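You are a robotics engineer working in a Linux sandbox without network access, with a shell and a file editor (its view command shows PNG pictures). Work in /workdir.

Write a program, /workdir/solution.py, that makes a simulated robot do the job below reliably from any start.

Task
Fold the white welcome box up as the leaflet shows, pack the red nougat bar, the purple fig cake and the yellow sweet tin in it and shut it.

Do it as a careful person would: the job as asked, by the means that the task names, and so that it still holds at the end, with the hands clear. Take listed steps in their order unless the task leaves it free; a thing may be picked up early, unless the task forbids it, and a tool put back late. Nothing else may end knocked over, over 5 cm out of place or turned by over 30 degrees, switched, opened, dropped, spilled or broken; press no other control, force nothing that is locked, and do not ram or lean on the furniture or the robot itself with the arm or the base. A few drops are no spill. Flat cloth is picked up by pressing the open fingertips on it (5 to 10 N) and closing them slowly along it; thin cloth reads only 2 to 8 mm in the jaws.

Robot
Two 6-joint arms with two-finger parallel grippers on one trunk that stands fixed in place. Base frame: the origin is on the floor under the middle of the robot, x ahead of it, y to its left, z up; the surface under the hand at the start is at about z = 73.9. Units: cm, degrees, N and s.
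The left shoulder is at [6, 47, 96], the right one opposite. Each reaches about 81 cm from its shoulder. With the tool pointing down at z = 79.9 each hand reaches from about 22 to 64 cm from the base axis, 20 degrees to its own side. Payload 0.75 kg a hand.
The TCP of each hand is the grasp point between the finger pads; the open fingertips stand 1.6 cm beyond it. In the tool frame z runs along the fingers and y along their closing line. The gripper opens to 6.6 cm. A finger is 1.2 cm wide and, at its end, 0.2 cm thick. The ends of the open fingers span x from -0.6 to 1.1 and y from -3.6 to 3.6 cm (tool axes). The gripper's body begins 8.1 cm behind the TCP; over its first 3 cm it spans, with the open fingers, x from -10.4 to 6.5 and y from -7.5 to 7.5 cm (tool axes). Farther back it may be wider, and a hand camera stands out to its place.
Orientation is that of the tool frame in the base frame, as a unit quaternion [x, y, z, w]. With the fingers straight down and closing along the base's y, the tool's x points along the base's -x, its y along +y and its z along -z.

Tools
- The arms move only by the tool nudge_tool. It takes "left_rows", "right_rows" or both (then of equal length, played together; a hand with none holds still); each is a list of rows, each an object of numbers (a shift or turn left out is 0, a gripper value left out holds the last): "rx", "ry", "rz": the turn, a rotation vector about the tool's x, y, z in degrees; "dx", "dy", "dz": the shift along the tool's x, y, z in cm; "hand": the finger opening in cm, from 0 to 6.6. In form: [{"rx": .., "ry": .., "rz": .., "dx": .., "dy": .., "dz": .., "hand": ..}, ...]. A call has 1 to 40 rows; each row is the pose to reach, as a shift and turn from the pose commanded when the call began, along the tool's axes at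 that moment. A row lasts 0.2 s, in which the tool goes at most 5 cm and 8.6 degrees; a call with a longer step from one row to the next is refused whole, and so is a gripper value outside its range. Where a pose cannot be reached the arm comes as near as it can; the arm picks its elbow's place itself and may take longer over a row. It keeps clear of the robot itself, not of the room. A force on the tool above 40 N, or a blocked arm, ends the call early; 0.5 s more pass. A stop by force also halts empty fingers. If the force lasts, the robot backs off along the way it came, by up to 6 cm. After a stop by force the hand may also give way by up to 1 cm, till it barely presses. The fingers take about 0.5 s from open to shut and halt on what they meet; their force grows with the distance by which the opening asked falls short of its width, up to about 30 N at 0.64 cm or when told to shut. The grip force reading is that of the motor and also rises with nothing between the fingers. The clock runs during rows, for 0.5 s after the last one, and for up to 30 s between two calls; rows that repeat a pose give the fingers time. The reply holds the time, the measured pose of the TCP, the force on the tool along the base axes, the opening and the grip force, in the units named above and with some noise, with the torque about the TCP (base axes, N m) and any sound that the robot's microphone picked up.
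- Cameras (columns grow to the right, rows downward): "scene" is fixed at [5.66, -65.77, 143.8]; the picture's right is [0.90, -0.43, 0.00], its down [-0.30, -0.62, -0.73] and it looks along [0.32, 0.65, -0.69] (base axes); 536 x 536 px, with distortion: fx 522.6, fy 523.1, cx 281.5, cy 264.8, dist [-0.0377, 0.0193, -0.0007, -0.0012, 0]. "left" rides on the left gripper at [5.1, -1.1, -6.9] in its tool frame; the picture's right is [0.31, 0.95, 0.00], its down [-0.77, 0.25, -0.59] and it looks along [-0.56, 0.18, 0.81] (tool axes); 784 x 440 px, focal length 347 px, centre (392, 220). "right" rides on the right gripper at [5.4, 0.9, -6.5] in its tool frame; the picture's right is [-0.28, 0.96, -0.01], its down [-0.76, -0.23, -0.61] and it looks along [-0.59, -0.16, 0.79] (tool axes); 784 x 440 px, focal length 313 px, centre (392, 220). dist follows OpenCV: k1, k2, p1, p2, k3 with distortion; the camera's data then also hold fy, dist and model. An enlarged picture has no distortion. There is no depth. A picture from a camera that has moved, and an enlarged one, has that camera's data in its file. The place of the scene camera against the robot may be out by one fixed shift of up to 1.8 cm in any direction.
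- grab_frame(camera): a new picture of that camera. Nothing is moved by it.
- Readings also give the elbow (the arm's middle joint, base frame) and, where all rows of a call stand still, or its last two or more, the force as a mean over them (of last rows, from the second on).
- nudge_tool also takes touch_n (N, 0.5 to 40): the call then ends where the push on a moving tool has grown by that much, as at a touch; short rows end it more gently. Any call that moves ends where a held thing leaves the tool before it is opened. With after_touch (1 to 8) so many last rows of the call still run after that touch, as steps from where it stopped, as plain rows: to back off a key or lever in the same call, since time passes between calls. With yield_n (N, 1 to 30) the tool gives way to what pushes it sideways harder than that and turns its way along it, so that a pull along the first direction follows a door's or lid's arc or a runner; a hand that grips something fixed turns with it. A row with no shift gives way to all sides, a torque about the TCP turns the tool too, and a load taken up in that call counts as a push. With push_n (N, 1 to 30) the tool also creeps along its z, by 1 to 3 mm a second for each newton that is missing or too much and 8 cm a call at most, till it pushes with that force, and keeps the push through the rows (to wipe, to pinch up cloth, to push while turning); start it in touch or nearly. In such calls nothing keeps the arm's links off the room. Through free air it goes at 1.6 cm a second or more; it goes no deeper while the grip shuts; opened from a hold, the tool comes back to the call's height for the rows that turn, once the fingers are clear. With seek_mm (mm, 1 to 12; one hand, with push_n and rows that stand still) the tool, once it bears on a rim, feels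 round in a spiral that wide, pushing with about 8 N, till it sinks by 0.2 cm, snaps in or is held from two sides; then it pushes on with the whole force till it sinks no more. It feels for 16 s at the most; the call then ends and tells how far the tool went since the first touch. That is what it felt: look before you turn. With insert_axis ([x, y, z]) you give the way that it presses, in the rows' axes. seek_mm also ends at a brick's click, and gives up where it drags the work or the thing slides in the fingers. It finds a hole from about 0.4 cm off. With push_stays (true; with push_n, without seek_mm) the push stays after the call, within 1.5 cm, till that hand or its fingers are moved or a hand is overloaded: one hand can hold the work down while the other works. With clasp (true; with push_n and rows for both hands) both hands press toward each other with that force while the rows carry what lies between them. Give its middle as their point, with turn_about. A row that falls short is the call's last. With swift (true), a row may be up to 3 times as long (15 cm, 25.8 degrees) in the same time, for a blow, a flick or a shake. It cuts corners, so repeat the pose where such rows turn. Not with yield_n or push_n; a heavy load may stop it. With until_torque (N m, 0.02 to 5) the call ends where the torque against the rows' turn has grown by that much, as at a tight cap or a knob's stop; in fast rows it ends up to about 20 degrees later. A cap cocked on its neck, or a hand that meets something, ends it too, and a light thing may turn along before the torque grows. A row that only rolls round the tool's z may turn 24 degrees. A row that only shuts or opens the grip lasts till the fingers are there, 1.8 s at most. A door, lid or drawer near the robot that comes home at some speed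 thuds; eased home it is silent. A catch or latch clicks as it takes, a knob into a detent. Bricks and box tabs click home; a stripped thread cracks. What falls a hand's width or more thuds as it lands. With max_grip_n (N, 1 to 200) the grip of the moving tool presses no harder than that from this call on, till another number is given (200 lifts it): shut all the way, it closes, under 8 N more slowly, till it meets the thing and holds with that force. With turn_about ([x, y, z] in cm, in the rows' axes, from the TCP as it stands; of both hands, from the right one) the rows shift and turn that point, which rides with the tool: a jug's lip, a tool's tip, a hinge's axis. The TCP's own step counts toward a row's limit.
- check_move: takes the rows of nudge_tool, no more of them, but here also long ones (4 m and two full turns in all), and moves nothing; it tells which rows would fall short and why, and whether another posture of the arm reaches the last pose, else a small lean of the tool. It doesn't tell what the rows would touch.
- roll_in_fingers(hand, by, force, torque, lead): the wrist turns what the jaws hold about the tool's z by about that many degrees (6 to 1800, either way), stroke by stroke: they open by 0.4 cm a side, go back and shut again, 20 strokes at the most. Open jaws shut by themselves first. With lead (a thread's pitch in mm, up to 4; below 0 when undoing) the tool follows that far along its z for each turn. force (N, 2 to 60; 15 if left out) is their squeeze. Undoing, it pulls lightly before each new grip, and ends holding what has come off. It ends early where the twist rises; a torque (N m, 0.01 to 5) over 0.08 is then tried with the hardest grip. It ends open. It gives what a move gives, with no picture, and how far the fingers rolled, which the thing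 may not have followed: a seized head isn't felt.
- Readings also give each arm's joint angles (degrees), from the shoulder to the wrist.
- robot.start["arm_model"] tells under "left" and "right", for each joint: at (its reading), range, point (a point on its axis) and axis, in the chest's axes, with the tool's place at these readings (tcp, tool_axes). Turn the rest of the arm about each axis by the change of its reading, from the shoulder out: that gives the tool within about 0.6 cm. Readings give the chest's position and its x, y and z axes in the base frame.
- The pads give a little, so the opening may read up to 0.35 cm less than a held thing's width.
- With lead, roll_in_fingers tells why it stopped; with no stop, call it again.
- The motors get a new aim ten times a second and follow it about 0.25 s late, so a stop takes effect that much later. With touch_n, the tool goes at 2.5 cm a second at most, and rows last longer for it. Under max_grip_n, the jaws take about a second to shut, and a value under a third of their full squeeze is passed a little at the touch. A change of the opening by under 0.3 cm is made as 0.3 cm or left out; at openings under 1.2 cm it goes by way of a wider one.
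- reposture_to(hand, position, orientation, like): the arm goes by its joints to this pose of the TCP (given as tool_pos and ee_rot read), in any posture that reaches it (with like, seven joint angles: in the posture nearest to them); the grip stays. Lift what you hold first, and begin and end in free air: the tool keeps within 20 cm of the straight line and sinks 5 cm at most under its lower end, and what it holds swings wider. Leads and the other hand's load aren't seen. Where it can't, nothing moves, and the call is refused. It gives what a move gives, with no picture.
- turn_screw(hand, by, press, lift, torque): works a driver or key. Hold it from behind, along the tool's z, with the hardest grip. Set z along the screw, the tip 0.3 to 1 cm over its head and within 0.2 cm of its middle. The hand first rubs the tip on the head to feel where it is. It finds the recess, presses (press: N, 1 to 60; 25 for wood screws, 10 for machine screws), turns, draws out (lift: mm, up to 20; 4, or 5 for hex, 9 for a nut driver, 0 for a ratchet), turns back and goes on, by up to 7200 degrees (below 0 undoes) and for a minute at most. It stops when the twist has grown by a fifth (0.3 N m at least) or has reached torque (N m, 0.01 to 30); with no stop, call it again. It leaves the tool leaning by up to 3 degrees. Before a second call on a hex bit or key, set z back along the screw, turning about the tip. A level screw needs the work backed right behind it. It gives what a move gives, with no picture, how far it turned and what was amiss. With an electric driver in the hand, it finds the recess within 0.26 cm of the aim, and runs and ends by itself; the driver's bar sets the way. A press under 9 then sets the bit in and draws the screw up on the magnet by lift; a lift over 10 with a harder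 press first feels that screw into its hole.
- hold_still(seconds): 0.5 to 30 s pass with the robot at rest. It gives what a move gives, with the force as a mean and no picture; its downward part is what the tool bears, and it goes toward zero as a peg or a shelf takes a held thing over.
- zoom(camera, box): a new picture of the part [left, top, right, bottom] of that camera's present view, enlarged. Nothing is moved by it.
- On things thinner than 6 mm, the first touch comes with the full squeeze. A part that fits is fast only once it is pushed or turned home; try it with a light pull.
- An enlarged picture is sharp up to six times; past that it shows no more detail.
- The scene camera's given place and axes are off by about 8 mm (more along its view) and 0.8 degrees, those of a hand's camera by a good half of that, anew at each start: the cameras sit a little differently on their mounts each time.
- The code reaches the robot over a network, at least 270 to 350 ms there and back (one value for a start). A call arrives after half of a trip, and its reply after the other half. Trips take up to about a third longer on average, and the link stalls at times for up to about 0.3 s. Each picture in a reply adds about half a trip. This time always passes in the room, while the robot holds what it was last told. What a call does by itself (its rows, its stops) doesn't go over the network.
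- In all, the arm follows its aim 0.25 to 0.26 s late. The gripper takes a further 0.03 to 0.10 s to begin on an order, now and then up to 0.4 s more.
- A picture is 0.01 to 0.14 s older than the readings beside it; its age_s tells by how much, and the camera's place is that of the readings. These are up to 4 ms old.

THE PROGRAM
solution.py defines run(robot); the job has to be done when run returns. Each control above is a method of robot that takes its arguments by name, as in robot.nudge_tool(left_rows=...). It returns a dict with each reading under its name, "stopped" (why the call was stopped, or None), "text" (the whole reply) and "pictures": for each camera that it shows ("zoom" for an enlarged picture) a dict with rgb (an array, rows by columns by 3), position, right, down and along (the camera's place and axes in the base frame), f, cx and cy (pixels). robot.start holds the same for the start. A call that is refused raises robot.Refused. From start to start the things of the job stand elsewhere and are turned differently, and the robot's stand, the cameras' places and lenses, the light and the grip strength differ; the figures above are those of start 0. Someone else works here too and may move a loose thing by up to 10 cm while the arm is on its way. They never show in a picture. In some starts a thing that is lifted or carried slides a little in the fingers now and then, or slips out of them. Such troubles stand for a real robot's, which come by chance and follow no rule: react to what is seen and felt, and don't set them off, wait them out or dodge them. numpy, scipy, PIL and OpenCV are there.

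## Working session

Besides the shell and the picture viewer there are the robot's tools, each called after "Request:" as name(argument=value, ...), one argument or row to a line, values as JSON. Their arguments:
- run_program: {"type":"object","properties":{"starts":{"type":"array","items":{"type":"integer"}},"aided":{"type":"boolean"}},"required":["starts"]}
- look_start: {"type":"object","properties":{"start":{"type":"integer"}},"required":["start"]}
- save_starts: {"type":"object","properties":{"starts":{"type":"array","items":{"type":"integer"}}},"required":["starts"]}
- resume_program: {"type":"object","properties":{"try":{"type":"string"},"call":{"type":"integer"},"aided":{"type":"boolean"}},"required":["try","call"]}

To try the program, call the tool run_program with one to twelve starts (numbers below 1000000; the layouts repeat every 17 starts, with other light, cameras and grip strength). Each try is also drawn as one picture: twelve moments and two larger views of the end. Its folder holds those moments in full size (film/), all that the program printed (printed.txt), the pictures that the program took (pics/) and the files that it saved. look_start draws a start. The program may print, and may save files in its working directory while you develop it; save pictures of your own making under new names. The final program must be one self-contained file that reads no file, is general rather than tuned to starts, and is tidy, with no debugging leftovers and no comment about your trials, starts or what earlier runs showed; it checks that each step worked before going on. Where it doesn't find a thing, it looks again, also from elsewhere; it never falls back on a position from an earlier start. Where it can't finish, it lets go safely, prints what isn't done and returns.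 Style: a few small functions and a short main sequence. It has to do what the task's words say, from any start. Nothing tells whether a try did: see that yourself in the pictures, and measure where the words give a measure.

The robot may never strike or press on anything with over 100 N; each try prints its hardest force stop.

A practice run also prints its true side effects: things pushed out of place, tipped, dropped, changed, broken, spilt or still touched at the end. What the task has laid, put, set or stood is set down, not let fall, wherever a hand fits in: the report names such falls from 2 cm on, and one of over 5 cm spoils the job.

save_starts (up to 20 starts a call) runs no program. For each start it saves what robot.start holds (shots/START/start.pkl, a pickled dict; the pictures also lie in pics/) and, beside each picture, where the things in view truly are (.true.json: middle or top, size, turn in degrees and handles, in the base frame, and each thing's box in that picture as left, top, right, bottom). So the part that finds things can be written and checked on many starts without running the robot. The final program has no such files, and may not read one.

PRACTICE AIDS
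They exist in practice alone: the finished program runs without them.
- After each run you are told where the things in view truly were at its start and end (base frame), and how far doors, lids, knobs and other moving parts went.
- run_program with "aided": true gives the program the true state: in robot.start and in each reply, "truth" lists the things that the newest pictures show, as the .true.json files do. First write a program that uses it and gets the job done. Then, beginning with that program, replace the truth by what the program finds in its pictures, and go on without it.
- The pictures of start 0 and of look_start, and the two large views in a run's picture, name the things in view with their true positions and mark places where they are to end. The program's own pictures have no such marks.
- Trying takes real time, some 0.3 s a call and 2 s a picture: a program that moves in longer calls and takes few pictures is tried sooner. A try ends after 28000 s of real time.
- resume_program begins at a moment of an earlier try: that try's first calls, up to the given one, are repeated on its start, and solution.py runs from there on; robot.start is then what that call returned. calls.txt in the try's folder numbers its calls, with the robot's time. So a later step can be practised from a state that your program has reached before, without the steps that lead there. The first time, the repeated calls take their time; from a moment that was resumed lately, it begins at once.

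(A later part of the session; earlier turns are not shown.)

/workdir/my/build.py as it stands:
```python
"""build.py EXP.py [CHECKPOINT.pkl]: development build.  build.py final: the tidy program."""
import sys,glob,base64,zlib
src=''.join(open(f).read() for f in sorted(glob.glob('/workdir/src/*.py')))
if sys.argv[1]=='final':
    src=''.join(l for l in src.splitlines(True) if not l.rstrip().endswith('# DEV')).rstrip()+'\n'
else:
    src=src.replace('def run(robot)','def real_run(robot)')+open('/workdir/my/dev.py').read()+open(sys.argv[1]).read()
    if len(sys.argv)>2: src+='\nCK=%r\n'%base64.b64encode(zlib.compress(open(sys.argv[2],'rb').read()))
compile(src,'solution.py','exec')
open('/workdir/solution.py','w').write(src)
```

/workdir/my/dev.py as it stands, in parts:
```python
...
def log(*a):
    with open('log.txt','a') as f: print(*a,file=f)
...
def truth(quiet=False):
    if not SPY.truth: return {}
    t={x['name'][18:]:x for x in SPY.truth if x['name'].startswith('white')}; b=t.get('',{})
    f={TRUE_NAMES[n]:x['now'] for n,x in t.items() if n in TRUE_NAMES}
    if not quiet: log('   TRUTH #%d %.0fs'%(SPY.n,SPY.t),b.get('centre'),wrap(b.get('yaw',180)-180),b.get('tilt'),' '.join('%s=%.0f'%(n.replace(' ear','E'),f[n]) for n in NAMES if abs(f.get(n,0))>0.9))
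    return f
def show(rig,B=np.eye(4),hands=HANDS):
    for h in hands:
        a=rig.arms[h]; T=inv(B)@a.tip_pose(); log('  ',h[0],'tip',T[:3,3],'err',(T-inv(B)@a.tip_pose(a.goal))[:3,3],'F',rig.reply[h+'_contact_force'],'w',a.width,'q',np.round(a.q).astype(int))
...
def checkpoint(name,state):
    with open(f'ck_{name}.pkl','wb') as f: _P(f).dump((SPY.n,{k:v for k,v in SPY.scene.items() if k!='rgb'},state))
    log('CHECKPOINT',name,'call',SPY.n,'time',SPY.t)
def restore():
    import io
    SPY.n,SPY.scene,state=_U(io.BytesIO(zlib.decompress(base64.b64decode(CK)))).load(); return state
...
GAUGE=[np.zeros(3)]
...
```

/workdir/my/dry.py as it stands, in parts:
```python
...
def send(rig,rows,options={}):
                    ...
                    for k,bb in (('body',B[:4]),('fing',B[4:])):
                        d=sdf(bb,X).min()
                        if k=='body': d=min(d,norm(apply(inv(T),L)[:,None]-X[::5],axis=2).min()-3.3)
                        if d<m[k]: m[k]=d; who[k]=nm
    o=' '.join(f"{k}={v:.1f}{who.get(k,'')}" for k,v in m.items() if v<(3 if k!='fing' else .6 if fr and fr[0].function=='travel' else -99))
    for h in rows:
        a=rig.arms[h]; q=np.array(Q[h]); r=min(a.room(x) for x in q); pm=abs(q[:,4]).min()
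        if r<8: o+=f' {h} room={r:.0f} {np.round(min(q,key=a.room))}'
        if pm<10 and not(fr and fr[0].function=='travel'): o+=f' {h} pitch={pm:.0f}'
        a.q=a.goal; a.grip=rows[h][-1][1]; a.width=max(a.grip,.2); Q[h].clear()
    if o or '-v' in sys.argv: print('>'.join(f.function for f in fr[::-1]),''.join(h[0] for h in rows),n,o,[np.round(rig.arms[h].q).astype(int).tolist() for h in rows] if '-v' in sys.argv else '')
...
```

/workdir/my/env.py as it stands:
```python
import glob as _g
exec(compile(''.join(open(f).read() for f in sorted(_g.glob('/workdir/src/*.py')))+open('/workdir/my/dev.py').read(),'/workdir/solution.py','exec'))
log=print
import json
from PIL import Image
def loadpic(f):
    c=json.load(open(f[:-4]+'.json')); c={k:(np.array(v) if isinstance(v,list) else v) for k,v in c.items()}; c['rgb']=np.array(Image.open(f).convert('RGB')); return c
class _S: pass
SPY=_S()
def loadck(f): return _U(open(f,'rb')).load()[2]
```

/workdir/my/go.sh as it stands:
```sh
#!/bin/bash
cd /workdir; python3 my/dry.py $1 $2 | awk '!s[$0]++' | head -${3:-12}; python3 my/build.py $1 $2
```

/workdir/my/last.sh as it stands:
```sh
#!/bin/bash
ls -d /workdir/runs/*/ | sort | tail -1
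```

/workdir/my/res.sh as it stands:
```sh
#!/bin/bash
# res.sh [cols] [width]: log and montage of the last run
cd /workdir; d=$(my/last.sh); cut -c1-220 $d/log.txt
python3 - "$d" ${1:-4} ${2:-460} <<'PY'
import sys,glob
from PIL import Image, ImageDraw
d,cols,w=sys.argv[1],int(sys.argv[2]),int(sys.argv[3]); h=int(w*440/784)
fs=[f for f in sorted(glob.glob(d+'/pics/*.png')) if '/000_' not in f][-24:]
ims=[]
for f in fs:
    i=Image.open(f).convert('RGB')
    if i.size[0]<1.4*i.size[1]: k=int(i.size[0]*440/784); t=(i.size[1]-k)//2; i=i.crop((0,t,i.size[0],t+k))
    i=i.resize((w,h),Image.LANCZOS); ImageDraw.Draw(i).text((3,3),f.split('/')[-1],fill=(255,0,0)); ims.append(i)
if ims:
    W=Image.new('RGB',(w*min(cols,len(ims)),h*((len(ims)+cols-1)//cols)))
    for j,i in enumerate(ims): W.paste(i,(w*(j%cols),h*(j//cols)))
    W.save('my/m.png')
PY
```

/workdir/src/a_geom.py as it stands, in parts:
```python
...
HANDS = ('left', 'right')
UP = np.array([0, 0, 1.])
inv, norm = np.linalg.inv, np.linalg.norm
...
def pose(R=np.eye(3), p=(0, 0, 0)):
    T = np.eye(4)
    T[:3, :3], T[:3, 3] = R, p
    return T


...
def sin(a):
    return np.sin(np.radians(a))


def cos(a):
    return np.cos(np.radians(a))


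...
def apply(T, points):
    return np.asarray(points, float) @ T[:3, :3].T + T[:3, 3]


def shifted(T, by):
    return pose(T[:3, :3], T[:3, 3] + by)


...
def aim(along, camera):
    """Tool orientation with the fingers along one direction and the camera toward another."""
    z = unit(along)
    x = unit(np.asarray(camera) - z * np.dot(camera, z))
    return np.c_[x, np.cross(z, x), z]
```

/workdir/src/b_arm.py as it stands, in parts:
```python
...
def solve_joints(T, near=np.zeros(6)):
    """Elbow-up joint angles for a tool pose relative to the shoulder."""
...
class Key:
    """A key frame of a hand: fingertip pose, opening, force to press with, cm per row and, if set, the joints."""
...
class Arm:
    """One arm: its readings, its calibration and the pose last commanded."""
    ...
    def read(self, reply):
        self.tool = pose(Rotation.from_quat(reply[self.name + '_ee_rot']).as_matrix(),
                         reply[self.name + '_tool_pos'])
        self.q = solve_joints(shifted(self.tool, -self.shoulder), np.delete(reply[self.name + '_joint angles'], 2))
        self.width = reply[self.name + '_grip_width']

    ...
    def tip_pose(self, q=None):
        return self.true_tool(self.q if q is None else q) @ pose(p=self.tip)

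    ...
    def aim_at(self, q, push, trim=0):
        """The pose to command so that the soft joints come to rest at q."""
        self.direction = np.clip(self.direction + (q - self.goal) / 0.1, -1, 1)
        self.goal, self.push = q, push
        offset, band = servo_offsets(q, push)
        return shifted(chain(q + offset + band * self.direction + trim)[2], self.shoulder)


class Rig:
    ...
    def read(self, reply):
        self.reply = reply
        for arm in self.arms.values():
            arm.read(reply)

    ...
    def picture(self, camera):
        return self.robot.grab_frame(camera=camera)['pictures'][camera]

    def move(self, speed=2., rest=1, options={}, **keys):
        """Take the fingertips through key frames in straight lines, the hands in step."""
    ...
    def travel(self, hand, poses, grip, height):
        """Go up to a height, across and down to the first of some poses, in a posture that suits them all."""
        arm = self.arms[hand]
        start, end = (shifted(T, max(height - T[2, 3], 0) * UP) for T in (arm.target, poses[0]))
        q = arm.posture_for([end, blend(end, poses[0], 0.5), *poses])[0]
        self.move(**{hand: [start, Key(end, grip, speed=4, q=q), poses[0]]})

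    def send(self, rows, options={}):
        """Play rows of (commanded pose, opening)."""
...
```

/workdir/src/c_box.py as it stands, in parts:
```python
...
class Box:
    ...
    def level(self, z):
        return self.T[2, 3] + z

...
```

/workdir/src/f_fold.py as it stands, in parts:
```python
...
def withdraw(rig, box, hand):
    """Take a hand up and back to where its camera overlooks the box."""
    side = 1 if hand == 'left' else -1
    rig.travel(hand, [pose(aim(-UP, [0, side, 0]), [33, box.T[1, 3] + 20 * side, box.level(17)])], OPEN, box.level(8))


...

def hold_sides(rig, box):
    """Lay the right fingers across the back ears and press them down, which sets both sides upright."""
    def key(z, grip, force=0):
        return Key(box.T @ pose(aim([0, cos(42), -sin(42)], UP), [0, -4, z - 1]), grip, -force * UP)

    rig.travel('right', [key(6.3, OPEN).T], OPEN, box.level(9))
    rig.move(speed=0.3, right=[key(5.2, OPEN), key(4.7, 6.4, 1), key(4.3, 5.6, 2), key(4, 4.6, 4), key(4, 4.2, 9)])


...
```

```bash
cd /workdir && python3 - <<'E'
s=open('src/f_fold.py').read()
a=s.index('def hold_sides(')
s=s[:a]+'''def take_side(rig, box, hand, sign, along):
    """Grip a side from above, which also sets it upright."""
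    own = 1 if hand == 'left' else -1
    T = box.T @ pose(aim([0, -0.3 * own, -1], [0, -own, 0]), [sign * 8.15, along, 2])
    wide = shifted(T, 0.7 * sign * box.T[:3, 0])
    rig.travel(hand, [wide], 4, box.level(9))
    rig.move(speed=0.3, rest=3, **{hand: Key(T, 0)})


def leave_side(rig, box, hand, sign):
    T = shifted(rig.arms[hand].tip_pose(), 0.7 * sign * box.T[:3, 0])
    rig.move(speed=0.4, **{hand: [Key(T, 4), Key(shifted(T, 5 * UP), speed=2)]})


def roll_front(rig, box):
    """One finger takes the inner wall over the ears and down, while the other backs the front wall."""
    def key(front, over, tilt, grip=None, along=17.6, force=0):
        panel = inv(box.T) @ box.panel('inner', {'front': front, 'top': over / 2, 'inner': over / 2})
        tip = apply(panel, [1, along, -0.2])
        width = max((9 - tip[1]) / cos(tilt), 0)
        R = aim([0, -sin(tilt), -cos(tilt)], [-1, 0, 0])
        return Key(box.T @ pose(R, tip + width / 2 * np.array([0, cos(tilt), -sin(tilt)])), grip or width,
                   force * (box.T @ panel)[:3, 2])

    def st():  # DEV
        truth(); show(rig, box.T, ['left']); rig.picture('right')  # DEV

    low = box.folds['front'] - 15
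    up = [key(a, 0, 35) for a in np.linspace(low, 90, 5)] + [key(90, a, 35, force=3) for a in range(15, 106, 10)]
    down = [key(90, a, min(35, 0.6 * (176 - a)), force=(176 - a) / 25) for a in range(116, 177, 10)]
    take_side(rig, box, 'right', 1, -2)
    rig.travel('left', [key(low - 5, 0, 35, along=21).T] + [k.T for k in (up + down)[::4]], 0, box.level(12))
    rig.move(speed=1, left=up)
    st()  # DEV
    leave_side(rig, box, 'right', 1)
    st()  # DEV
    take_side(rig, box, 'right', -1, -2)
    st()  # DEV
    rig.move(speed=1, left=down[:4])
    st()  # DEV
    rig.move(speed=1, left=down[4:])
    st()  # DEV
    rig.move(rest=4, left=Key(shifted(down[-1].T, box.T[:3, 1] * 0.05), 0.4))
    st()  # DEV
    rig.move(rest=2, left=Key(down[-1].T, 2.5))
    st()  # DEV
    leave_side(rig, box, 'right', -1)


'''
open('src/f_fold.py','w').write(s)
E
cat > my/e2.py <<'E'
def main(robot):
    rig,sv,box=restore(); GAUGE[0]=np.array([-.54,0,0])
    roll_front(rig,box)
    for h in HANDS: withdraw(rig,box,h)
    sense(rig,box)
    checkpoint('front',(rig,sv,box))
E
my/go.sh my/e2.py runs/049_start11/ck_under.pkl 40
```

```text
roll_front>take_side>travel r 33 leaf=0.6 
roll_front>take_side r 6 leaf=0.9 
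roll_front l 27 body=0.5inner 
roll_front>leave_side r 6 leaf=0.6 
roll_front l 8 body=0.0inner 
roll_front l 7 body=2.3inner 
-- front 50s
time [50.00000000000001]
```

Request:
resume_program(
  try="049_start11",
  call=243,
  aided=true,
)

```text
start 11: the program ran to its end; ended at 590 s after 31 calls; force stops 0; side effects: none; picture: runs/051_start11/film.png
truly, at the start (base frame, cm): white welcome box middle [31.9, -5.5, 73.8], turned -180.0 degrees; red nougat bar middle [23.4, 24.8, 74.6], turned -79.0 degrees; white welcome box inside top [31.9, -5.7, 74.0], turned -180.0 degrees; purple fig cake middle [32.1, 43.4, 74.7], turned -91.0 degrees; yellow sweet tin middle [33.0, 29.5, 74.7], turned 93.0 degrees; white welcome box left side middle [42.6, -5.5, 73.8], turned to -0.0 degrees (shut 90.0, open 0.0); white welcome box front wall middle [31.9, 5.7, 73.8], turned to -0.0 degrees (shut 90.0, open 0.0); white welcome box left front ear middle [42.6, 5.7, 73.8], turned to -0.0 degrees (shut 90.0, open 0.0); white welcome box wall top middle [31.9, 8.6, 73.8], turned to -0.0 degrees (shut 90.0, open 0.0); white welcome box back wall middle [31.9, -16.8, 73.8], turned to -0.0 degrees (shut 90.0, open 0.0); white welcome box right side middle [21.2, -5.5, 73.8], turned to -0.0 degrees (shut 90.0, open 0.0); white welcome box left back ear middle [42.6, -16.7, 73.8], turned to 0.0 degrees (shut 90.0, open 0.0); white welcome box inner wall middle [31.9, 11.4, 73.8], turned to -0.0 degrees (shut 90.0, open 0.0); white welcome box right front ear middle [21.2, 5.7, 73.8], turned to -0.0 degrees (shut 90.0, open 0.0); tennis ball middle [55.2, 31.5, 77.4], turned 118.0 degrees; white welcome box right back ear middle [21.2, -16.7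, 73.8], turned to 0.0 degrees (shut 90.0, open 0.0)
truly, at the end (base frame, cm): white welcome box middle [35.5, -2.6, 73.9], turned 169.0 degrees; red nougat bar middle [23.4, 24.8, 74.6], turned -79.0 degrees; white welcome box inside top [35.5, -2.7, 74.0], turned 169.0 degrees; purple fig cake middle [32.1, 43.4, 74.7], turned -91.0 degrees; yellow sweet tin middle [33.5, 26.5, 74.7], turned 94.0 degrees; white welcome box inner wall middle [37.4, 7.0, 79.8], turned to 70.1 degrees (shut 90.0, open 0.0); white welcome box wall top middle [37.8, 9.1, 78.2], turned to 26.7 degrees (shut 90.0, open 0.0); white welcome box right front ear middle [31.4, 6.8, 77.0], turned to 88.1 degrees (shut 90.0, open 0.0); white welcome box front wall middle [37.5, 7.5, 75.9], turned to 51.8 degrees (shut 90.0, open 0.0); white welcome box lid middle [31.3, -24.1, 73.8], turned to 0.0 degrees (shut 90.0, open 0.0); white welcome box left lid wing middle [40.8, -26.3, 73.9], turned to 1.3 degrees (shut 90.0, open 0.0); white welcome box left front ear middle [42.9, 4.6, 77.0], turned to 87.1 degrees (shut 90.0, open 0.0); white welcome box left back ear middle [39.8, -11.9, 77.0], turned to 89.9 degrees (shut 90.0, open 0.0); white welcome box lid flap middle [29.4, -34.2, 73.9], turned to 0.3 degrees (shut 90.0, open 0.0); white welcome box back wall middle [33.4, -13.6, 73.9], turned to -0.0 degrees (shut 90.0, open 0.0); white welcome box right lid wing middle [21.8, -22.6, 73.9], turned to 1.0 degrees (shut 90.0, open 0.0)
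truly, parts that move: white welcome box left side turns from 90 (shut) to 0 (open) degrees: -0 at the start, -0 to 89.4 on the way, 76.7 at the end; white welcome box front wall turns from 90 (shut) to 0 (open) degrees: -0 at the start, -0 to 91.2 on the way, 51.8 at the end; white welcome box left front ear turns from 90 (shut) to 0 (open) degrees: -0 at the start, -0 to 107.5 on the way, 87.1 at the end; white welcome box wall top turns from 90 (shut) to 0 (open) degrees: -0 at the start, -0 to 55.4 on the way, 26.7 at the end; white welcome box back wall turns from 90 (shut) to 0 (open) degrees: -0 at the start, -0 to 0.1 on the way, -0 at the end; white welcome box right side turns from 90 (shut) to 0 (open) degrees: -0 at the start, -0 to 90.4 on the way, 78.1 at the end; white welcome box left back ear turns from 90 (shut) to 0 (open) degrees: 0 at the start, 0 to 90.4 on the way, 89.9 at the end; white welcome box inner wall turns from 90 (shut) to 0 (open) degrees: -0 at the start, -0 to 122.4 on the way, 70.1 at the end
```

```bash
cd /workdir && my/res.sh
```

```text
   TRUTH #250 550s [37.6, -5.0, 73.8] -2.0 0 front=91 top=21 inner=77 side+=89 frontE+=108 backE+=90 wing+=1 side-=80 frontE-=94 backE-=91
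   l tip [1.45 6.78 4.01] err [ 0.45 -0.23  0.5 ] F [-7.2, 8.4, 14.8] w 4.98 q [-42  40  92 125 -33 177]
   TRUTH #252 553s [37.6, -5.0, 73.8] -2.0 0 front=91 top=27 inner=84 side+=87 frontE+=96 backE+=90 wing+=1 side-=82 frontE-=93 backE-=91
   l tip [1.41 6.92 3.39] err [ 0.41 -0.08 -0.12] F [-3.9, 4.7, 8.1] w 4.94 q [-42  40  92 125 -33 177]
   TRUTH #255 559s [37.0, -5.0, 73.8] -4.0 0 front=89 top=28 inner=87 side+=82 frontE+=91 backE+=90 side-=90 frontE-=90 backE-=91 wing-=1
   l tip [1.21 6.9  3.18] err [ 0.21 -0.11 -0.33] F [-2.9, 2.0, 5.6] w 4.93 q [-43  41  92 125 -33 177]
   !! 257 stopped in row 8 (left hand): the held thing left the tool; the commanded pose is now the measured one
   TRUTH #258 564s [37.0, -4.9, 73.8] -3.0 0 front=89 top=30 inner=107 side+=84 frontE+=89 backE+=90 side-=90 frontE-=90 backE-=91 wing-=1
   l tip [1.07 6.93 2.87] err [ 0.07 -0.6   0.54] F [1.5, -3.4, 4.5] w 3.12 q [-47  43  81 -22  43 -36]
   TRUTH #260 567s [37.0, -4.8, 73.9] -3.0 0 front=90 top=47 inner=119 side+=87 frontE+=90 backE+=90 side-=90 frontE-=90 backE-=91 wing-=1
   l tip [0.9  7.73 2.48] err [-0.1  -0.54  0.47] F [-4.3, 3.3, 5.0] w 1.54 q [-52  50  65  -3  63 -53]
   TRUTH #262 569s [37.0, -4.8, 73.8] -3.0 0 front=90 top=54 inner=122 side+=88 frontE+=90 backE+=90 side-=90 frontE-=90 backE-=91 wing-=1
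   l tip [0.93 7.98 2.25] err [-0.07 -0.34  0.25] F [4.5, -7.0, 1.3] w 0.94 q [-52  51  65  -3  64 -53]
   TRUTH #264 571s [37.0, -4.8, 73.9] -2.0 0 front=90 top=46 inner=116 side+=88 frontE+=90 backE+=90 side-=90 frontE-=90 backE-=91 wing-=1
   l tip [0.92 7.92 2.22] err [-0.08 -0.35  0.21] F [-7.4, 8.4, 2.3] w 2.53 q [-52  51  65  -3  64 -53]
   TRUTH #274 588s [35.5, -2.6, 73.9] -11.0 0 front=52 top=27 inner=70 frontE+=87 backE+=90 wing+=1 frontE-=88 backE-=91 wing-=1
CHECKPOINT front call 274 time 588.5
   TRUTH #274 588s [35.5, -2.6, 73.9] -11.0 0 front=52 top=27 inner=70 frontE+=87 backE+=90 wing+=1 frontE-=88 backE-=91 wing-=1
```

View /workdir/my/m.png

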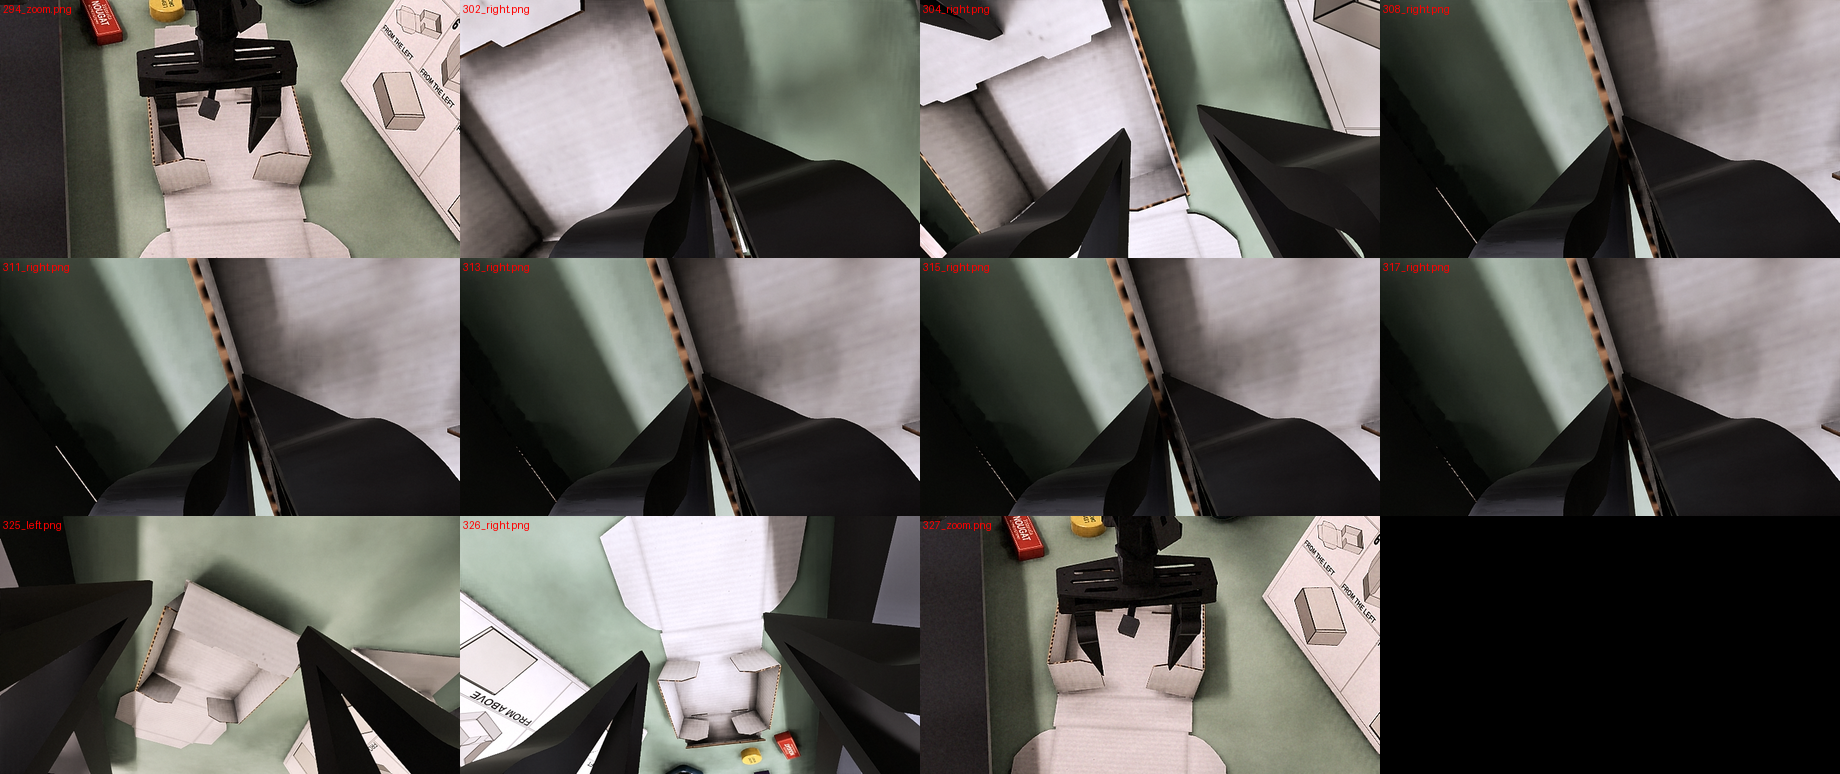

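```bash
cd /workdir && sed -n '244,266p' runs/051_start11/calls.txt | cut -c1-150; awk '$1==1{print $8,$9,$10,$11,$12,$13,"|",$17,$18,$19}' runs/051_start11/servo.txt | head -14; python3 -c "
import pickle;s=pickle.load(open('shots/11/start.pkl','rb'));print(s['arm_model']['left']['range'])"; grep -n "like" -r my/*.py runs/0[0-2]*/solution.py | head -5
```

```text
244 530.1 s nudge_tool
245 533.2 s nudge_tool
246 536.0 s nudge_tool
247 538.1 s nudge_tool
248 541.4 s nudge_tool
249 544.0 s nudge_tool
250 550.3 s nudge_tool
251 550.6 s grab_frame
252 553.2 s nudge_tool
253 553.5 s grab_frame
254 556.9 s nudge_tool
255 559.0 s nudge_tool
256 559.4 s grab_frame
257 562.8 s nudge_tool
258 563.8 s reposture_to
259 564.1 s grab_frame
260 567.0 s nudge_tool
261 567.4 s grab_frame
262 569.4 s nudge_tool
263 569.8 s grab_frame
264 571.4 s nudge_tool
265 571.7 s grab_frame
266 574.1 s nudge_tool
-47.431 16.232 94.969 -4.065 68.761 39.337 | -3.775 68.526 39.361
-47.431 16.232 94.969 -4.065 68.761 39.337 | -3.775 68.526 39.361
-47.431 16.232 94.969 -4.065 68.761 39.337 | -3.775 68.526 39.361
-47.431 16.232 94.969 -4.065 68.761 39.337 | -3.775 68.526 39.361
-29.836 18.284 107.049 -40.641 49.23 12.185 | -65.227 35.515 23.493
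-27.266 31.683 112.651 114.696 -35.27 -157.093 | -65.227 35.515 23.493
-42.47 39.773 91.925 124.748 -33.5 177.025 | -54.776 32.95 -3.128
-42.482 40.398 91.968 124.77 -33.115 176.572 | -54.776 32.95 -3.128
-42.524 40.49 91.982 124.902 -33.032 176.478 | -54.776 32.95 -3.128
-42.673 40.57 92.019 124.942 -33.095 176.666 | -54.776 32.95 -3.128
-47.292 43.116 80.731 -22.619 42.843 -35.891 | -21.558 42.837 -36.127
-47.405 43.146 80.659 -21.992 42.869 -36.316 | -21.558 42.837 -36.127
-52.004 50.252 64.696 -3.208 63.369 -52.787 | -3.248 63.589 -52.55
-51.854 50.516 64.643 -3.102 63.67 -52.57 | -3.248 63.509 -52.516
[[-175.0, 175.0], [-104.0, 70.0], [0.0, 0.0], [2.0, 178.0], [-175.0, 175.0], [-105.0, 126.0], [-175.0, 175.0]]
```

```bash
cd /workdir && python3 - <<'E'
import numpy as np,glob
np.set_printoptions(precision=0,suppress=True,linewidth=200)
seen=set()
for f in sorted(glob.glob('runs/*/servo.txt')):
    try: A=np.loadtxt(f,ndmin=2)
    except: continue
    if A.shape[1]<25: continue
    for h in (0,1):
        B=A[A[:,0]==h]; q=B[:,7:13]; g=B[:,13:19]
        bad=abs(q[:,3]-g[:,3])>90
        for i in np.flatnonzero(bad[1:]&~bad[:-1])+1:
            k=tuple(np.round(g[i]/5))
            if k in seen: continue
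            seen.add(k); print(f[5:8],'rl'[h],q[i-1],'->',q[i],'goal',g[i][3:])
E
```

```text
030 l [-43.  46.  82. -31.  39.  61.] -> [-55.  38. 104. -87. -13. 125.] goal [ 94.  14. -55.]
030 l [-50.  52.  63. -17.  54.  41.] -> [ -67.   46.   91. -105.  -33.  140.] goal [ 74.  33. -40.]
030 l [-63.  36. 102. -29.  22.  45.] -> [ -50.   49.   81.  128.  -60. -121.] goal [-52.  63.  58.]
031 l [-45.  51.  72. -28.  44.  56.] -> [ -57.   41.   97. -103.  -14.  141.] goal [ 78.  14. -38.]
033 l [-57.  38.  99. -33.  27.  60.] -> [ -46.   53.   71.  134.  -71. -122.] goal [-47.  71.  58.]
037 r [ 15.  30. 111.  -1.  37. -76.] -> [ 20.  22. 132. -56.   7. -18.] goal [-152.   48.   88.]
042 l [-46.  13.  99.  -4.  68.  41.] -> [ -24.   16.  120.  122.  -50. -141.] goal [-94.  41.  60.]
042 l [-27.  17. 109. -41.  50.  15.] -> [ -24.   30.  114.  115.  -37. -154.] goal [-65.  37.  26.]
044 r [  36.   41.   74. -164.  -64.   50.] -> [ 40.  18. 125. -83. -21.  48.] goal [18. 21. 37.]
044 l [-47.  15.  96.  -4.  68.  39.] -> [ -28.   13.  127.  111.  -44. -138.] goal [-121.   38.   72.]
044 l [-33.  12. 115. -42.  43.  11.] -> [ -32.   31.  122.   90.  -26. -140.] goal [-103.   26.   54.]
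049 l [-47.  16.  95.  -4.  69.  39.] -> [ -26.   18.  118.  121.  -49. -143.] goal [-95.  40.  59.]
050 l [-30.  18. 107. -41.  49.  13.] -> [ -27.   32.  113.  115.  -35. -157.] goal [-65.  36.  24.]
```

```bash
cd /workdir && python3 - <<'E'
s=open('my/dry.py').read()
s=s.replace("""        if pm<10 and not(fr and fr[0].function=='travel'): o+=f' {h} pitch={pm:.0f}'""","""        if pm<15: o+=f' {h} pitch={pm:.0f}'
        if '-q' in sys.argv: print(h,np.round(q[::3]).astype(int).tolist())""")
open('my/dry.py','w').write(s)
E
python3 my/dry.py my/e2.py runs/049_start11/ck_under.pkl -q | grep ^left | head -2; ls runs/051_start11; grep -c . runs/051_start11/printed.txt
```

```text
left [[-48, 16, 95, -4, 69, 39], [-42, 16, 98, -14, 63, 32], [-36, 16, 101, -24, 58, 25], [-32, 17, 105, -34, 53, 18], [-29, 18, 108, -44, 47, 10], [-27, 21, 112, -54, 42, 9], [-27, 28, 113, -62, 37, 20]]
left [[-28, 32, 112, -65, 35, 22], [-32, 33, 108, -64, 34, 18], [-33, 31, 107, -60, 35, 11], [-35, 29, 104, -56, 37, 4], [-38, 30, 100, -52, 37, -3], [-41, 32, 95, -49, 38, -8], [-42, 34, 94, -50, 36, -8], [-42, 37, 93, -52, 35, -7], [-43, 39, 92, -54, 33, -4]]
calls.txt
ck_front.pkl
film
film.png
log.txt
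pics
printed.txt
sense_274.pkl
servo.txt
solution.py
0
```

```bash
cd /workdir && cat > my/e3.py <<'E'
def main(robot):
    rig,sv,box=restore(); a=rig.arms['left']
    q0=np.array([-29, 18, 108, -44, 47, 10.]); q1=np.array([-28, 28, 112, -65, 35, 22.])
    rig.move(left=Key(a.tip_pose(q0),q=q0))
    log(rig.reply['left_joint angles'],rig.reply['time'])
    for t in np.linspace(0,1,6)[1:]:
        q=q0+t*(q1-q0); rig.send({'left':[(a.aim_at(q,np.zeros(3)),3)]})
        log(q,rig.reply['left_joint angles'],rig.reply['time'],[k for k in rig.reply if not k.startswith(('left_','right_','chest'))])
    log(rig.reply['text'][:300])
E
python3 my/build.py my/e3.py runs/049_start11/ck_under.pkl
```

```text
(no output)
```

Request:
resume_program(
  try="049_start11",
  call=243,
)

```text
start 11: the program ran to its end; ended at 536 s after 7 calls; force stops 0; side effects: none; picture: runs/052_start11/film.png
truly, at the start (base frame, cm): white welcome box middle [31.9, -5.5, 73.8], turned -180.0 degrees; red nougat bar middle [23.4, 24.8, 74.6], turned -79.0 degrees; white welcome box inside top [31.9, -5.7, 74.0], turned -180.0 degrees; purple fig cake middle [32.1, 43.4, 74.7], turned -91.0 degrees; yellow sweet tin middle [33.0, 29.5, 74.7], turned 93.0 degrees; white welcome box left side middle [42.6, -5.5, 73.8], turned to -0.0 degrees (shut 90.0, open 0.0); white welcome box front wall middle [31.9, 5.7, 73.8], turned to -0.0 degrees (shut 90.0, open 0.0); white welcome box left front ear middle [42.6, 5.7, 73.8], turned to -0.0 degrees (shut 90.0, open 0.0); white welcome box wall top middle [31.9, 8.6, 73.8], turned to -0.0 degrees (shut 90.0, open 0.0); white welcome box back wall middle [31.9, -16.8, 73.8], turned to -0.0 degrees (shut 90.0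, open 0.0); white welcome box right side middle [21.2, -5.5, 73.8], turned to -0.0 degrees (shut 90.0, open 0.0); white welcome box left back ear middle [42.6, -16.7, 73.8], turned to 0.0 degrees (shut 90.0, open 0.0); white welcome box inner wall middle [31.9, 11.4, 73.8], turned to -0.0 degrees (shut 90.0, open 0.0); white welcome box right front ear middle [21.2, 5.7, 73.8], turned to -0.0 degrees (shut 90.0, open 0.0); tennis ball middle [55.2, 31.5, 77.4], turned 118.0 degrees; white welcome box right back ear middle [21.2, -16.7, 73.8], turned to 0.0 degrees (shut 90.0, open 0.0)
truly, at the end (base frame, cm): white welcome box middle [37.4, -4.4, 73.9], turned 178.0 degrees; red nougat bar middle [23.4, 24.8, 74.6], turned -79.0 degrees; white welcome box inside top [37.4, -4.6, 74.0], turned 178.0 degrees; purple fig cake middle [32.1, 43.4, 74.7], turned -91.0 degrees; yellow sweet tin middle [33.5, 26.5, 74.7], turned 94.0 degrees; white welcome box inner wall middle [37.9, 10.9, 78.7], turned to 1.4 degrees (shut 90.0, open 0.0); white welcome box wall top middle [37.9, 8.7, 77.0], turned to 1.4 degrees (shut 90.0, open 0.0); white welcome box front wall middle [37.8, 6.3, 75.3], turned to 35.1 degrees (shut 90.0, open 0.0); white welcome box left front ear middle [43.6, 3.7, 77.0], turned to 88.8 degrees (shut 90.0, open 0.0); white welcome box right front ear middle [31.9, 4.2, 77.0], turned to 88.6 degrees (shut 90.0, open 0.0); white welcome box lid middle [36.5, -26.4, 73.9], turned to -0.0 degrees (shut 90.0, open 0.0); white welcome box right back ear middle [31.2, -12.5, 76.9], turned to 91.2 degrees (shut 90.0, open 0.0); white welcome box right lid wing middle [26.8, -26.3, 73.9], turned to 1.0 degrees (shut 90.0, open 0.0); white welcome box back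 wall middle [36.9, -15.7, 73.9], turned to 0.0 degrees (shut 90.0, open 0.0); white welcome box left back ear middle [43.0, -13.0, 77.0], turned to 90.4 degrees (shut 90.0, open 0.0); tennis ball middle [55.2, 31.5, 77.4], turned 118.0 degrees
truly, parts that move: white welcome box left side turns from 90 (shut) to 0 (open) degrees: -0 at the start, -0 to 76.3 on the way, 76.3 at the end; white welcome box front wall turns from 90 (shut) to 0 (open) degrees: -0 at the start, -0 to 35.1 on the way, 35.1 at the end; white welcome box left front ear turns from 90 (shut) to 0 (open) degrees: -0 at the start, -0 to 88.8 on the way, 88.8 at the end; white welcome box wall top turns from 90 (shut) to 0 (open) degrees: -0 at the start, -0 to 1.4 on the way, 1.4 at the end; white welcome box back wall turns from 90 (shut) to 0 (open) degrees: -0 at the start, -0 to -0 on the way, 0 at the end; white welcome box right side turns from 90 (shut) to 0 (open) degrees: -0 at the start, -0 to -0 on the way, -0 at the end; white welcome box left back ear turns from 90 (shut) to 0 (open) degrees: 0 at the start, 0 to 90.4 on the way, 90.4 at the end; white welcome box inner wall turns from 90 (shut) to 0 (open) degrees: -0 at the start, -0 to 1.4 on the way, 1.4 at the end
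```

```bash
cd /workdir && my/res.sh
```

```text
[29.2, 18.6, 0.0, 107.9, 43.7, 47.2, -9.6] 530.6
[-28.8  20.  108.8 -48.2  44.6  12.4] [29.0, 20.5, 0.0, 108.8, 47.6, 44.7, -11.5] 531.7 ['stopped', 'text', 'time', "left joints allow a turn about the tool's z of", 'pictures']
[-28.6  22.  109.6 -52.4  42.2  14.8] [28.8, 22.5, 0.0, 109.6, 51.9, 42.3, -14.1] 532.8 ['stopped', 'text', 'time', "left joints allow a turn about the tool's z of", 'pictures']
[-28.4  24.  110.4 -56.6  39.8  17.2] [28.5, 24.7, 0.0, 110.4, 56.3, 40.1, -16.9] 533.8 ['stopped', 'text', 'time', "left joints allow a turn about the tool's z of", 'pictures']
[-28.2  26.  111.2 -60.8  37.4  19.6] [28.5, 26.5, 0.0, 111.4, 60.4, 37.4, -19.1] 534.9 ['stopped', 'text', 'time', "left joints allow a turn about the tool's z of", 'pictures']
[-28.  28. 112. -65.  35.  22.] [28.2, 28.5, 0.0, 112.3, 65.1, 35.1, -22.1] 535.9 ['stopped', 'text', 'time', "left joints allow a turn about the tool's z of", 'pictures']
time: 535.9
left_tool_pos: [40.84, 16.5, 80.6]
left_ee_rot: [-0.03, 0.945, -0.326, 0.013]
left_contact_force: [1.7, -0.9, 4.0]
left_torque: [-0.05, 0.16, -0.21]
left_grip_width: 3.01
left_grip_force: 0.0
left_joint angles: [28.2, 28.5, 0.0, 112.3, 65.1, 35.1, -22.1]
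left_elbow: [23.2, 37.81, 119.51]
```

```bash
cd /workdir && python3 - <<'E'
s=open('src/b_arm.py').read()
s=s.replace("""        self.q = solve_joints(shifted(self.tool, -self.shoulder), np.delete(reply[self.name + '_joint angles'], 2))
""","""        roll = reply[self.name + '_joint angles'][4] * (-1 if self.name == 'left' else 1)      # the left reads mirrored
        self.q = solve_joints(shifted(self.tool, -self.shoulder), [0, 0, 0, roll])
""")
open('src/b_arm.py','w').write(s)
s=open('src/f_fold.py').read()
a=s.index("    take_side(rig, box, 'right', 1, -2)")
s=s[:a]+'''    take_side(rig, box, 'right', -1, -2)
    rig.travel('left', [key(low - 5, 0, 35, along=21).T] + [k.T for k in (up + down)[::4]], 0, box.level(12))
    rig.move(speed=1, left=up)
    st()  # DEV
    rig.move(speed=1, left=down)
    st()  # DEV
    checkpoint('rolled', (rig, None, box))  # DEV
    T = down[-1].T
    for grip, force in ((0.6, 8), (0.6, 14), (0.6, 20), (0.3, 20)):
        rig.move(rest=8, left=Key(shifted(T, -0.3 * UP), grip, -force * UP))
        st(); log(rig.reply['left_grip_force'])  # DEV
    rig.move(rest=2, left=[Key(T, 0.6), Key(T, 2.5)])
    st()  # DEV
    leave_side(rig, box, 'right', -1)


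'''
s=s.replace("show(rig, box.T, ['left']); rig.picture('right')","show(rig, box.T, ['left'])")
open('src/f_fold.py','w').write(s)
E
my/go.sh my/e2.py runs/049_start11/ck_under.pkl 40
```

```text
roll_front l 27 body=0.5inner 
roll_front l 14 body=0.0inner 
-- rolled 25s
0.1
-- front 51s
time [50.70000000000001]
```

Request:
resume_program(
  try="049_start11",
  call=243,
  aided=true,
)

```text
start 11: the program ran to its end; ended at 588 s after 24 calls; force stops 0; side effects: none; picture: runs/053_start11/film.png
truly, at the start (base frame, cm): white welcome box middle [31.9, -5.5, 73.8], turned -180.0 degrees; red nougat bar middle [23.4, 24.8, 74.6], turned -79.0 degrees; white welcome box inside top [31.9, -5.7, 74.0], turned -180.0 degrees; purple fig cake middle [32.1, 43.4, 74.7], turned -91.0 degrees; yellow sweet tin middle [33.0, 29.5, 74.7], turned 93.0 degrees; white welcome box left side middle [42.6, -5.5, 73.8], turned to -0.0 degrees (shut 90.0, open 0.0); white welcome box front wall middle [31.9, 5.7, 73.8], turned to -0.0 degrees (shut 90.0, open 0.0); white welcome box left front ear middle [42.6, 5.7, 73.8], turned to -0.0 degrees (shut 90.0, open 0.0); white welcome box wall top middle [31.9, 8.6, 73.8], turned to -0.0 degrees (shut 90.0, open 0.0); white welcome box back wall middle [31.9, -16.8, 73.8], turned to -0.0 degrees (shut 90.0, open 0.0); white welcome box right side middle [21.2, -5.5, 73.8], turned to -0.0 degrees (shut 90.0, open 0.0); white welcome box left back ear middle [42.6, -16.7, 73.8], turned to 0.0 degrees (shut 90.0, open 0.0); white welcome box inner wall middle [31.9, 11.4, 73.8], turned to -0.0 degrees (shut 90.0, open 0.0); white welcome box right front ear middle [21.2, 5.7, 73.8], turned to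 -0.0 degrees (shut 90.0, open 0.0); tennis ball middle [55.2, 31.5, 77.4], turned 118.0 degrees; white welcome box right back ear middle [21.2, -16.7, 73.8], turned to 0.0 degrees (shut 90.0, open 0.0)
truly, at the end (base frame, cm): white welcome box middle [36.0, -3.0, 73.9], turned 170.0 degrees; red nougat bar middle [23.4, 24.8, 74.6], turned -79.0 degrees; white welcome box inside top [36.0, -3.2, 74.0], turned 170.0 degrees; purple fig cake middle [32.1, 43.4, 74.7], turned -91.0 degrees; yellow sweet tin middle [33.5, 26.5, 74.7], turned 94.0 degrees; white welcome box inner wall middle [37.7, 6.4, 79.6], turned to 50.3 degrees (shut 90.0, open 0.0); white welcome box wall top middle [38.0, 8.6, 78.2], turned to 51.0 degrees (shut 90.0, open 0.0); white welcome box right front ear middle [31.7, 6.3, 77.0], turned to 88.0 degrees (shut 90.0, open 0.0); white welcome box lid middle [32.3, -24.6, 73.8], turned to 0.0 degrees (shut 90.0, open 0.0); white welcome box front wall middle [37.8, 7.1, 75.8], turned to 50.8 degrees (shut 90.0, open 0.0); white welcome box left lid wing middle [41.8, -26.6, 73.9], turned to 1.3 degrees (shut 90.0, open 0.0); white welcome box left back ear middle [40.5, -12.2, 77.0], turned to 90.0 degrees (shut 90.0, open 0.0); white welcome box left front ear middle [43.3, 4.3, 77.0], turned to 88.0 degrees (shut 90.0, open 0.0); white welcome box back wall middle [34.1, -14.1, 73.8], turned to -0.0 degrees (shut 90.0, open 0.0); white welcome box right lid wing middle [22.7, -23.3, 73.9], turned to 1.0 degrees (shut 90.0, open 0.0); white welcome box lid flap middle [30.6, -34.7, 73.9], turned to 0.2 degrees (shut 90.0, open 0.0)
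truly, parts that move: white welcome box left side turns from 90 (shut) to 0 (open) degrees: -0 at the start, -0 to 90.3 on the way, 76.7 at the end; white welcome box front wall turns from 90 (shut) to 0 (open) degrees: -0 at the start, -0 to 90.6 on the way, 50.8 at the end; white welcome box left front ear turns from 90 (shut) to 0 (open) degrees: -0 at the start, -0 to 111.5 on the way, 88 at the end; white welcome box wall top turns from 90 (shut) to 0 (open) degrees: -0 at the start, -0 to 90.4 on the way, 51 at the end; white welcome box back wall turns from 90 (shut) to 0 (open) degrees: -0 at the start, -0.2 to 0.4 on the way, -0 at the end; white welcome box right side turns from 90 (shut) to 0 (open) degrees: -0 at the start, -0 to 90 on the way, 78.1 at the end; white welcome box left back ear turns from 90 (shut) to 0 (open) degrees: 0 at the start, 0 to 90.4 on the way, 90 at the end; white welcome box inner wall turns from 90 (shut) to 0 (open) degrees: -0 at the start, -0 to 87.8 on the way, 50.3 at the end
```

```bash
cd /workdir && my/res.sh
```

```text
   TRUTH #250 550s [37.6, -5.0, 73.9] -5.0 0 front=91 top=83 inner=13 side+=90 frontE+=112 backE+=90 side-=90 frontE-=91 backE-=91 wing-=1
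   l tip [0.92 6.66 3.6 ] err [-0.08 -0.35  0.09] F [-2.5, 2.2, 10.0] w 5.06 q [-43  40  92 -55  33  -4]
   !! 251 stopped in row 9 (left hand): the held thing left the tool; the commanded pose is now the measured one
   TRUTH #253 557s [37.4, -4.6, 73.9] -3.0 0 front=89 top=90 inner=72 side+=89 frontE+=90 backE+=90 side-=90 frontE-=90 backE-=91 wing-=1
   l tip [0.84 7.82 2.13] err [-0.16 -0.45  0.12] F [-8.2, 9.0, 1.9] w 1.86 q [-52  51  64  -3  64 -52]
CHECKPOINT rolled call 253 time 556.7
   TRUTH #254 559s [37.5, -4.6, 73.9] -3.0 0 front=89 top=84 inner=80 side+=89 frontE+=90 backE+=90 side-=90 frontE-=90 backE-=91 wing-=1
   l tip [0.88 7.81 2.12] err [-0.12 -0.46  0.41] F [-7.4, 7.5, 10.4] w 1.7 q [-52  51  65  -3  63 -53]
32.2
   TRUTH #255 562s [37.5, -4.6, 73.9] -3.0 0 front=89 top=83 inner=83 side+=89 frontE+=90 backE+=90 side-=90 frontE-=90 backE-=91 wing-=1
   l tip [0.89 7.82 2.12] err [-0.11 -0.45  0.41] F [-4.5, 4.5, 14.9] w 1.65 q [-52  51  65  -3  63 -52]
31.0
   TRUTH #256 565s [37.5, -4.6, 73.9] -3.0 0 front=89 top=81 inner=86 side+=89 frontE+=90 backE+=90 side-=90 frontE-=90 backE-=91 wing-=1
   l tip [0.92 7.83 2.11] err [-0.08 -0.44  0.4 ] F [2.4, -5.0, 22.2] w 1.6 q [-52  51  65  -3  63 -53]
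28.9
   TRUTH #257 567s [37.5, -4.6, 73.9] -3.0 0 front=89 top=79 inner=88 side+=88 frontE+=90 backE+=90 side-=90 frontE-=90 backE-=91 wing-=1
   l tip [0.92 7.83 2.11] err [-0.08 -0.44  0.4 ] F [2.5, -4.7, 21.5] w 1.57 q [-52  51  65  -3  63 -53]
28.1
   TRUTH #258 569s [37.4, -4.5, 73.9] -3.0 0 front=88 top=77 inner=78 side+=88 frontE+=89 backE+=90 side-=90 frontE-=90 backE-=91 wing-=1
   l tip [0.8  7.78 2.29] err [-0.2  -0.49  0.28] F [0.3, -3.0, -5.9] w 2.58 q [-52  50  65  -3  63 -52]
   TRUTH #267 586s [36.0, -3.0, 73.9] -10.0 0 front=51 top=51 inner=50 frontE+=88 backE+=90 wing+=1 frontE-=88 wing-=1
CHECKPOINT front call 267 time 586.2
   TRUTH #267 586s [36.0, -3.0, 73.9] -10.0 0 front=51 top=51 inner=50 frontE+=88 backE+=90 wing+=1 frontE-=88 wing-=1
```

```bash
cd /workdir && cat > my/e3.py <<'E'
def main(robot):
    rig,sv,box=restore(); GAUGE[0]=np.array([-.54,0,0])
    def st(): truth(); show(rig, box.T, ['left']); log(rig.reply['left_grip_force'])
    def key(y,z,grip,force=0): return Key(box.T@pose(aim(-UP,[-1,0,0]),[1,y,z]),grip,-force*UP)
    rig.move(speed=.4,left=[key(7.8,2,2.5)]*3+[key(7.8,.8,2.5)]); st()
    rig.move(speed=.4,rest=5,left=key(8.2,.9,.3)); st()
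    for f in (8,14,20):
        rig.move(speed=.4,rest=8,left=key(8.2,.7,.5,f)); st()
    rig.move(rest=2, left=[key(8.2,.8,.5), key(8,1,3)]); st()
    leave_side(rig, box, 'right', -1)
    rig.move(left=key(8,8,3))
    for h in HANDS: withdraw(rig,box,h)
    sense(rig,box)
    checkpoint('front',(rig,sv,box))
E
python3 my/build.py my/e3.py runs/053_start11/ck_rolled.pkl
```

```text
(no output)
```

Request:
resume_program(
  try="053_start11",
  call=253,
  aided=true,
)

```text
start 11: the program ran to its end; ended at 590 s after 16 calls; force stops 0; side effects: none; picture: runs/054_start11/film.png
truly, at the start (base frame, cm): white welcome box middle [31.9, -5.5, 73.8], turned -180.0 degrees; red nougat bar middle [23.4, 24.8, 74.6], turned -79.0 degrees; white welcome box inside top [31.9, -5.7, 74.0], turned -180.0 degrees; purple fig cake middle [32.1, 43.4, 74.7], turned -91.0 degrees; yellow sweet tin middle [33.0, 29.5, 74.7], turned 93.0 degrees; white welcome box left side middle [42.6, -5.5, 73.8], turned to -0.0 degrees (shut 90.0, open 0.0); white welcome box front wall middle [31.9, 5.7, 73.8], turned to -0.0 degrees (shut 90.0, open 0.0); white welcome box left front ear middle [42.6, 5.7, 73.8], turned to -0.0 degrees (shut 90.0, open 0.0); white welcome box wall top middle [31.9, 8.6, 73.8], turned to -0.0 degrees (shut 90.0, open 0.0); white welcome box back wall middle [31.9, -16.8, 73.8], turned to -0.0 degrees (shut 90.0, open 0.0); white welcome box right side middle [21.2, -5.5, 73.8], turned to -0.0 degrees (shut 90.0, open 0.0); white welcome box left back ear middle [42.6, -16.7, 73.8], turned to 0.0 degrees (shut 90.0, open 0.0); white welcome box inner wall middle [31.9, 11.4, 73.8], turned to -0.0 degrees (shut 90.0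, open 0.0); white welcome box right front ear middle [21.2, 5.7, 73.8], turned to -0.0 degrees (shut 90.0, open 0.0); tennis ball middle [55.2, 31.5, 77.4], turned 118.0 degrees; white welcome box right back ear middle [21.2, -16.7, 73.8], turned to 0.0 degrees (shut 90.0, open 0.0)
truly, at the end (base frame, cm): white welcome box middle [37.5, -4.7, 73.9], turned 177.0 degrees; red nougat bar middle [23.4, 24.8, 74.6], turned -79.0 degrees; white welcome box inside top [37.5, -4.8, 74.0], turned 177.0 degrees; purple fig cake middle [32.1, 43.4, 74.7], turned -91.0 degrees; yellow sweet tin middle [33.5, 26.5, 74.7], turned 94.0 degrees; white welcome box wall top middle [38.0, 3.7, 79.0], turned to 79.6 degrees (shut 90.0, open 0.0); white welcome box lid middle [36.2, -26.6, 73.8], turned to 0.0 degrees (shut 90.0, open 0.0); white welcome box right front ear middle [32.7, 3.9, 76.4], turned to 89.6 degrees (shut 90.0, open 0.0); white welcome box front wall middle [38.0, 4.0, 76.4], turned to 89.5 degrees (shut 90.0, open 0.0); white welcome box right lid wing middle [26.6, -26.4, 73.9], turned to 1.0 degrees (shut 90.0, open 0.0); white welcome box right back ear middle [31.7, -12.6, 76.4], turned to 91.1 degrees (shut 90.0, open 0.0); white welcome box inner wall middle [37.9, 3.3, 76.6], turned to 99.5 degrees (shut 90.0, open 0.0); white welcome box back wall middle [36.8, -15.9, 73.9], turned to -0.0 degrees (shut 90.0, open 0.0); white welcome box left back ear middle [42.4, -13.3, 76.5], turned to 90.2 degrees (shut 90.0, open 0.0); white welcome box left front ear middle [43.2, 3.4, 76.5], turned to 89.6 degrees (shut 90.0, open 0.0); white welcome box lid flap middle [35.7, -36.8, 73.9], turned to 0.0 degrees (shut 90.0, open 0.0)
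truly, parts that move: white welcome box left side turns from 90 (shut) to 0 (open) degrees: -0 at the start, -0 to 90.3 on the way, 88.7 at the end; white welcome box front wall turns from 90 (shut) to 0 (open) degrees: -0 at the start, -0 to 90.6 on the way, 89.5 at the end; white welcome box left front ear turns from 90 (shut) to 0 (open) degrees: -0 at the start, -0 to 111.5 on the way, 89.6 at the end; white welcome box wall top turns from 90 (shut) to 0 (open) degrees: -0 at the start, -0 to 91.5 on the way, 79.6 at the end; white welcome box back wall turns from 90 (shut) to 0 (open) degrees: -0 at the start, -0.2 to 0.2 on the way, -0 at the end; white welcome box right side turns from 90 (shut) to 0 (open) degrees: -0 at the start, -0 to 90 on the way, 89.9 at the end; white welcome box left back ear turns from 90 (shut) to 0 (open) degrees: 0 at the start, 0 to 90.4 on the way, 90.2 at the end; white welcome box inner wall turns from 90 (shut) to 0 (open) degrees: -0 at the start, -0 to 107.6 on the way, 99.5 at the end
```

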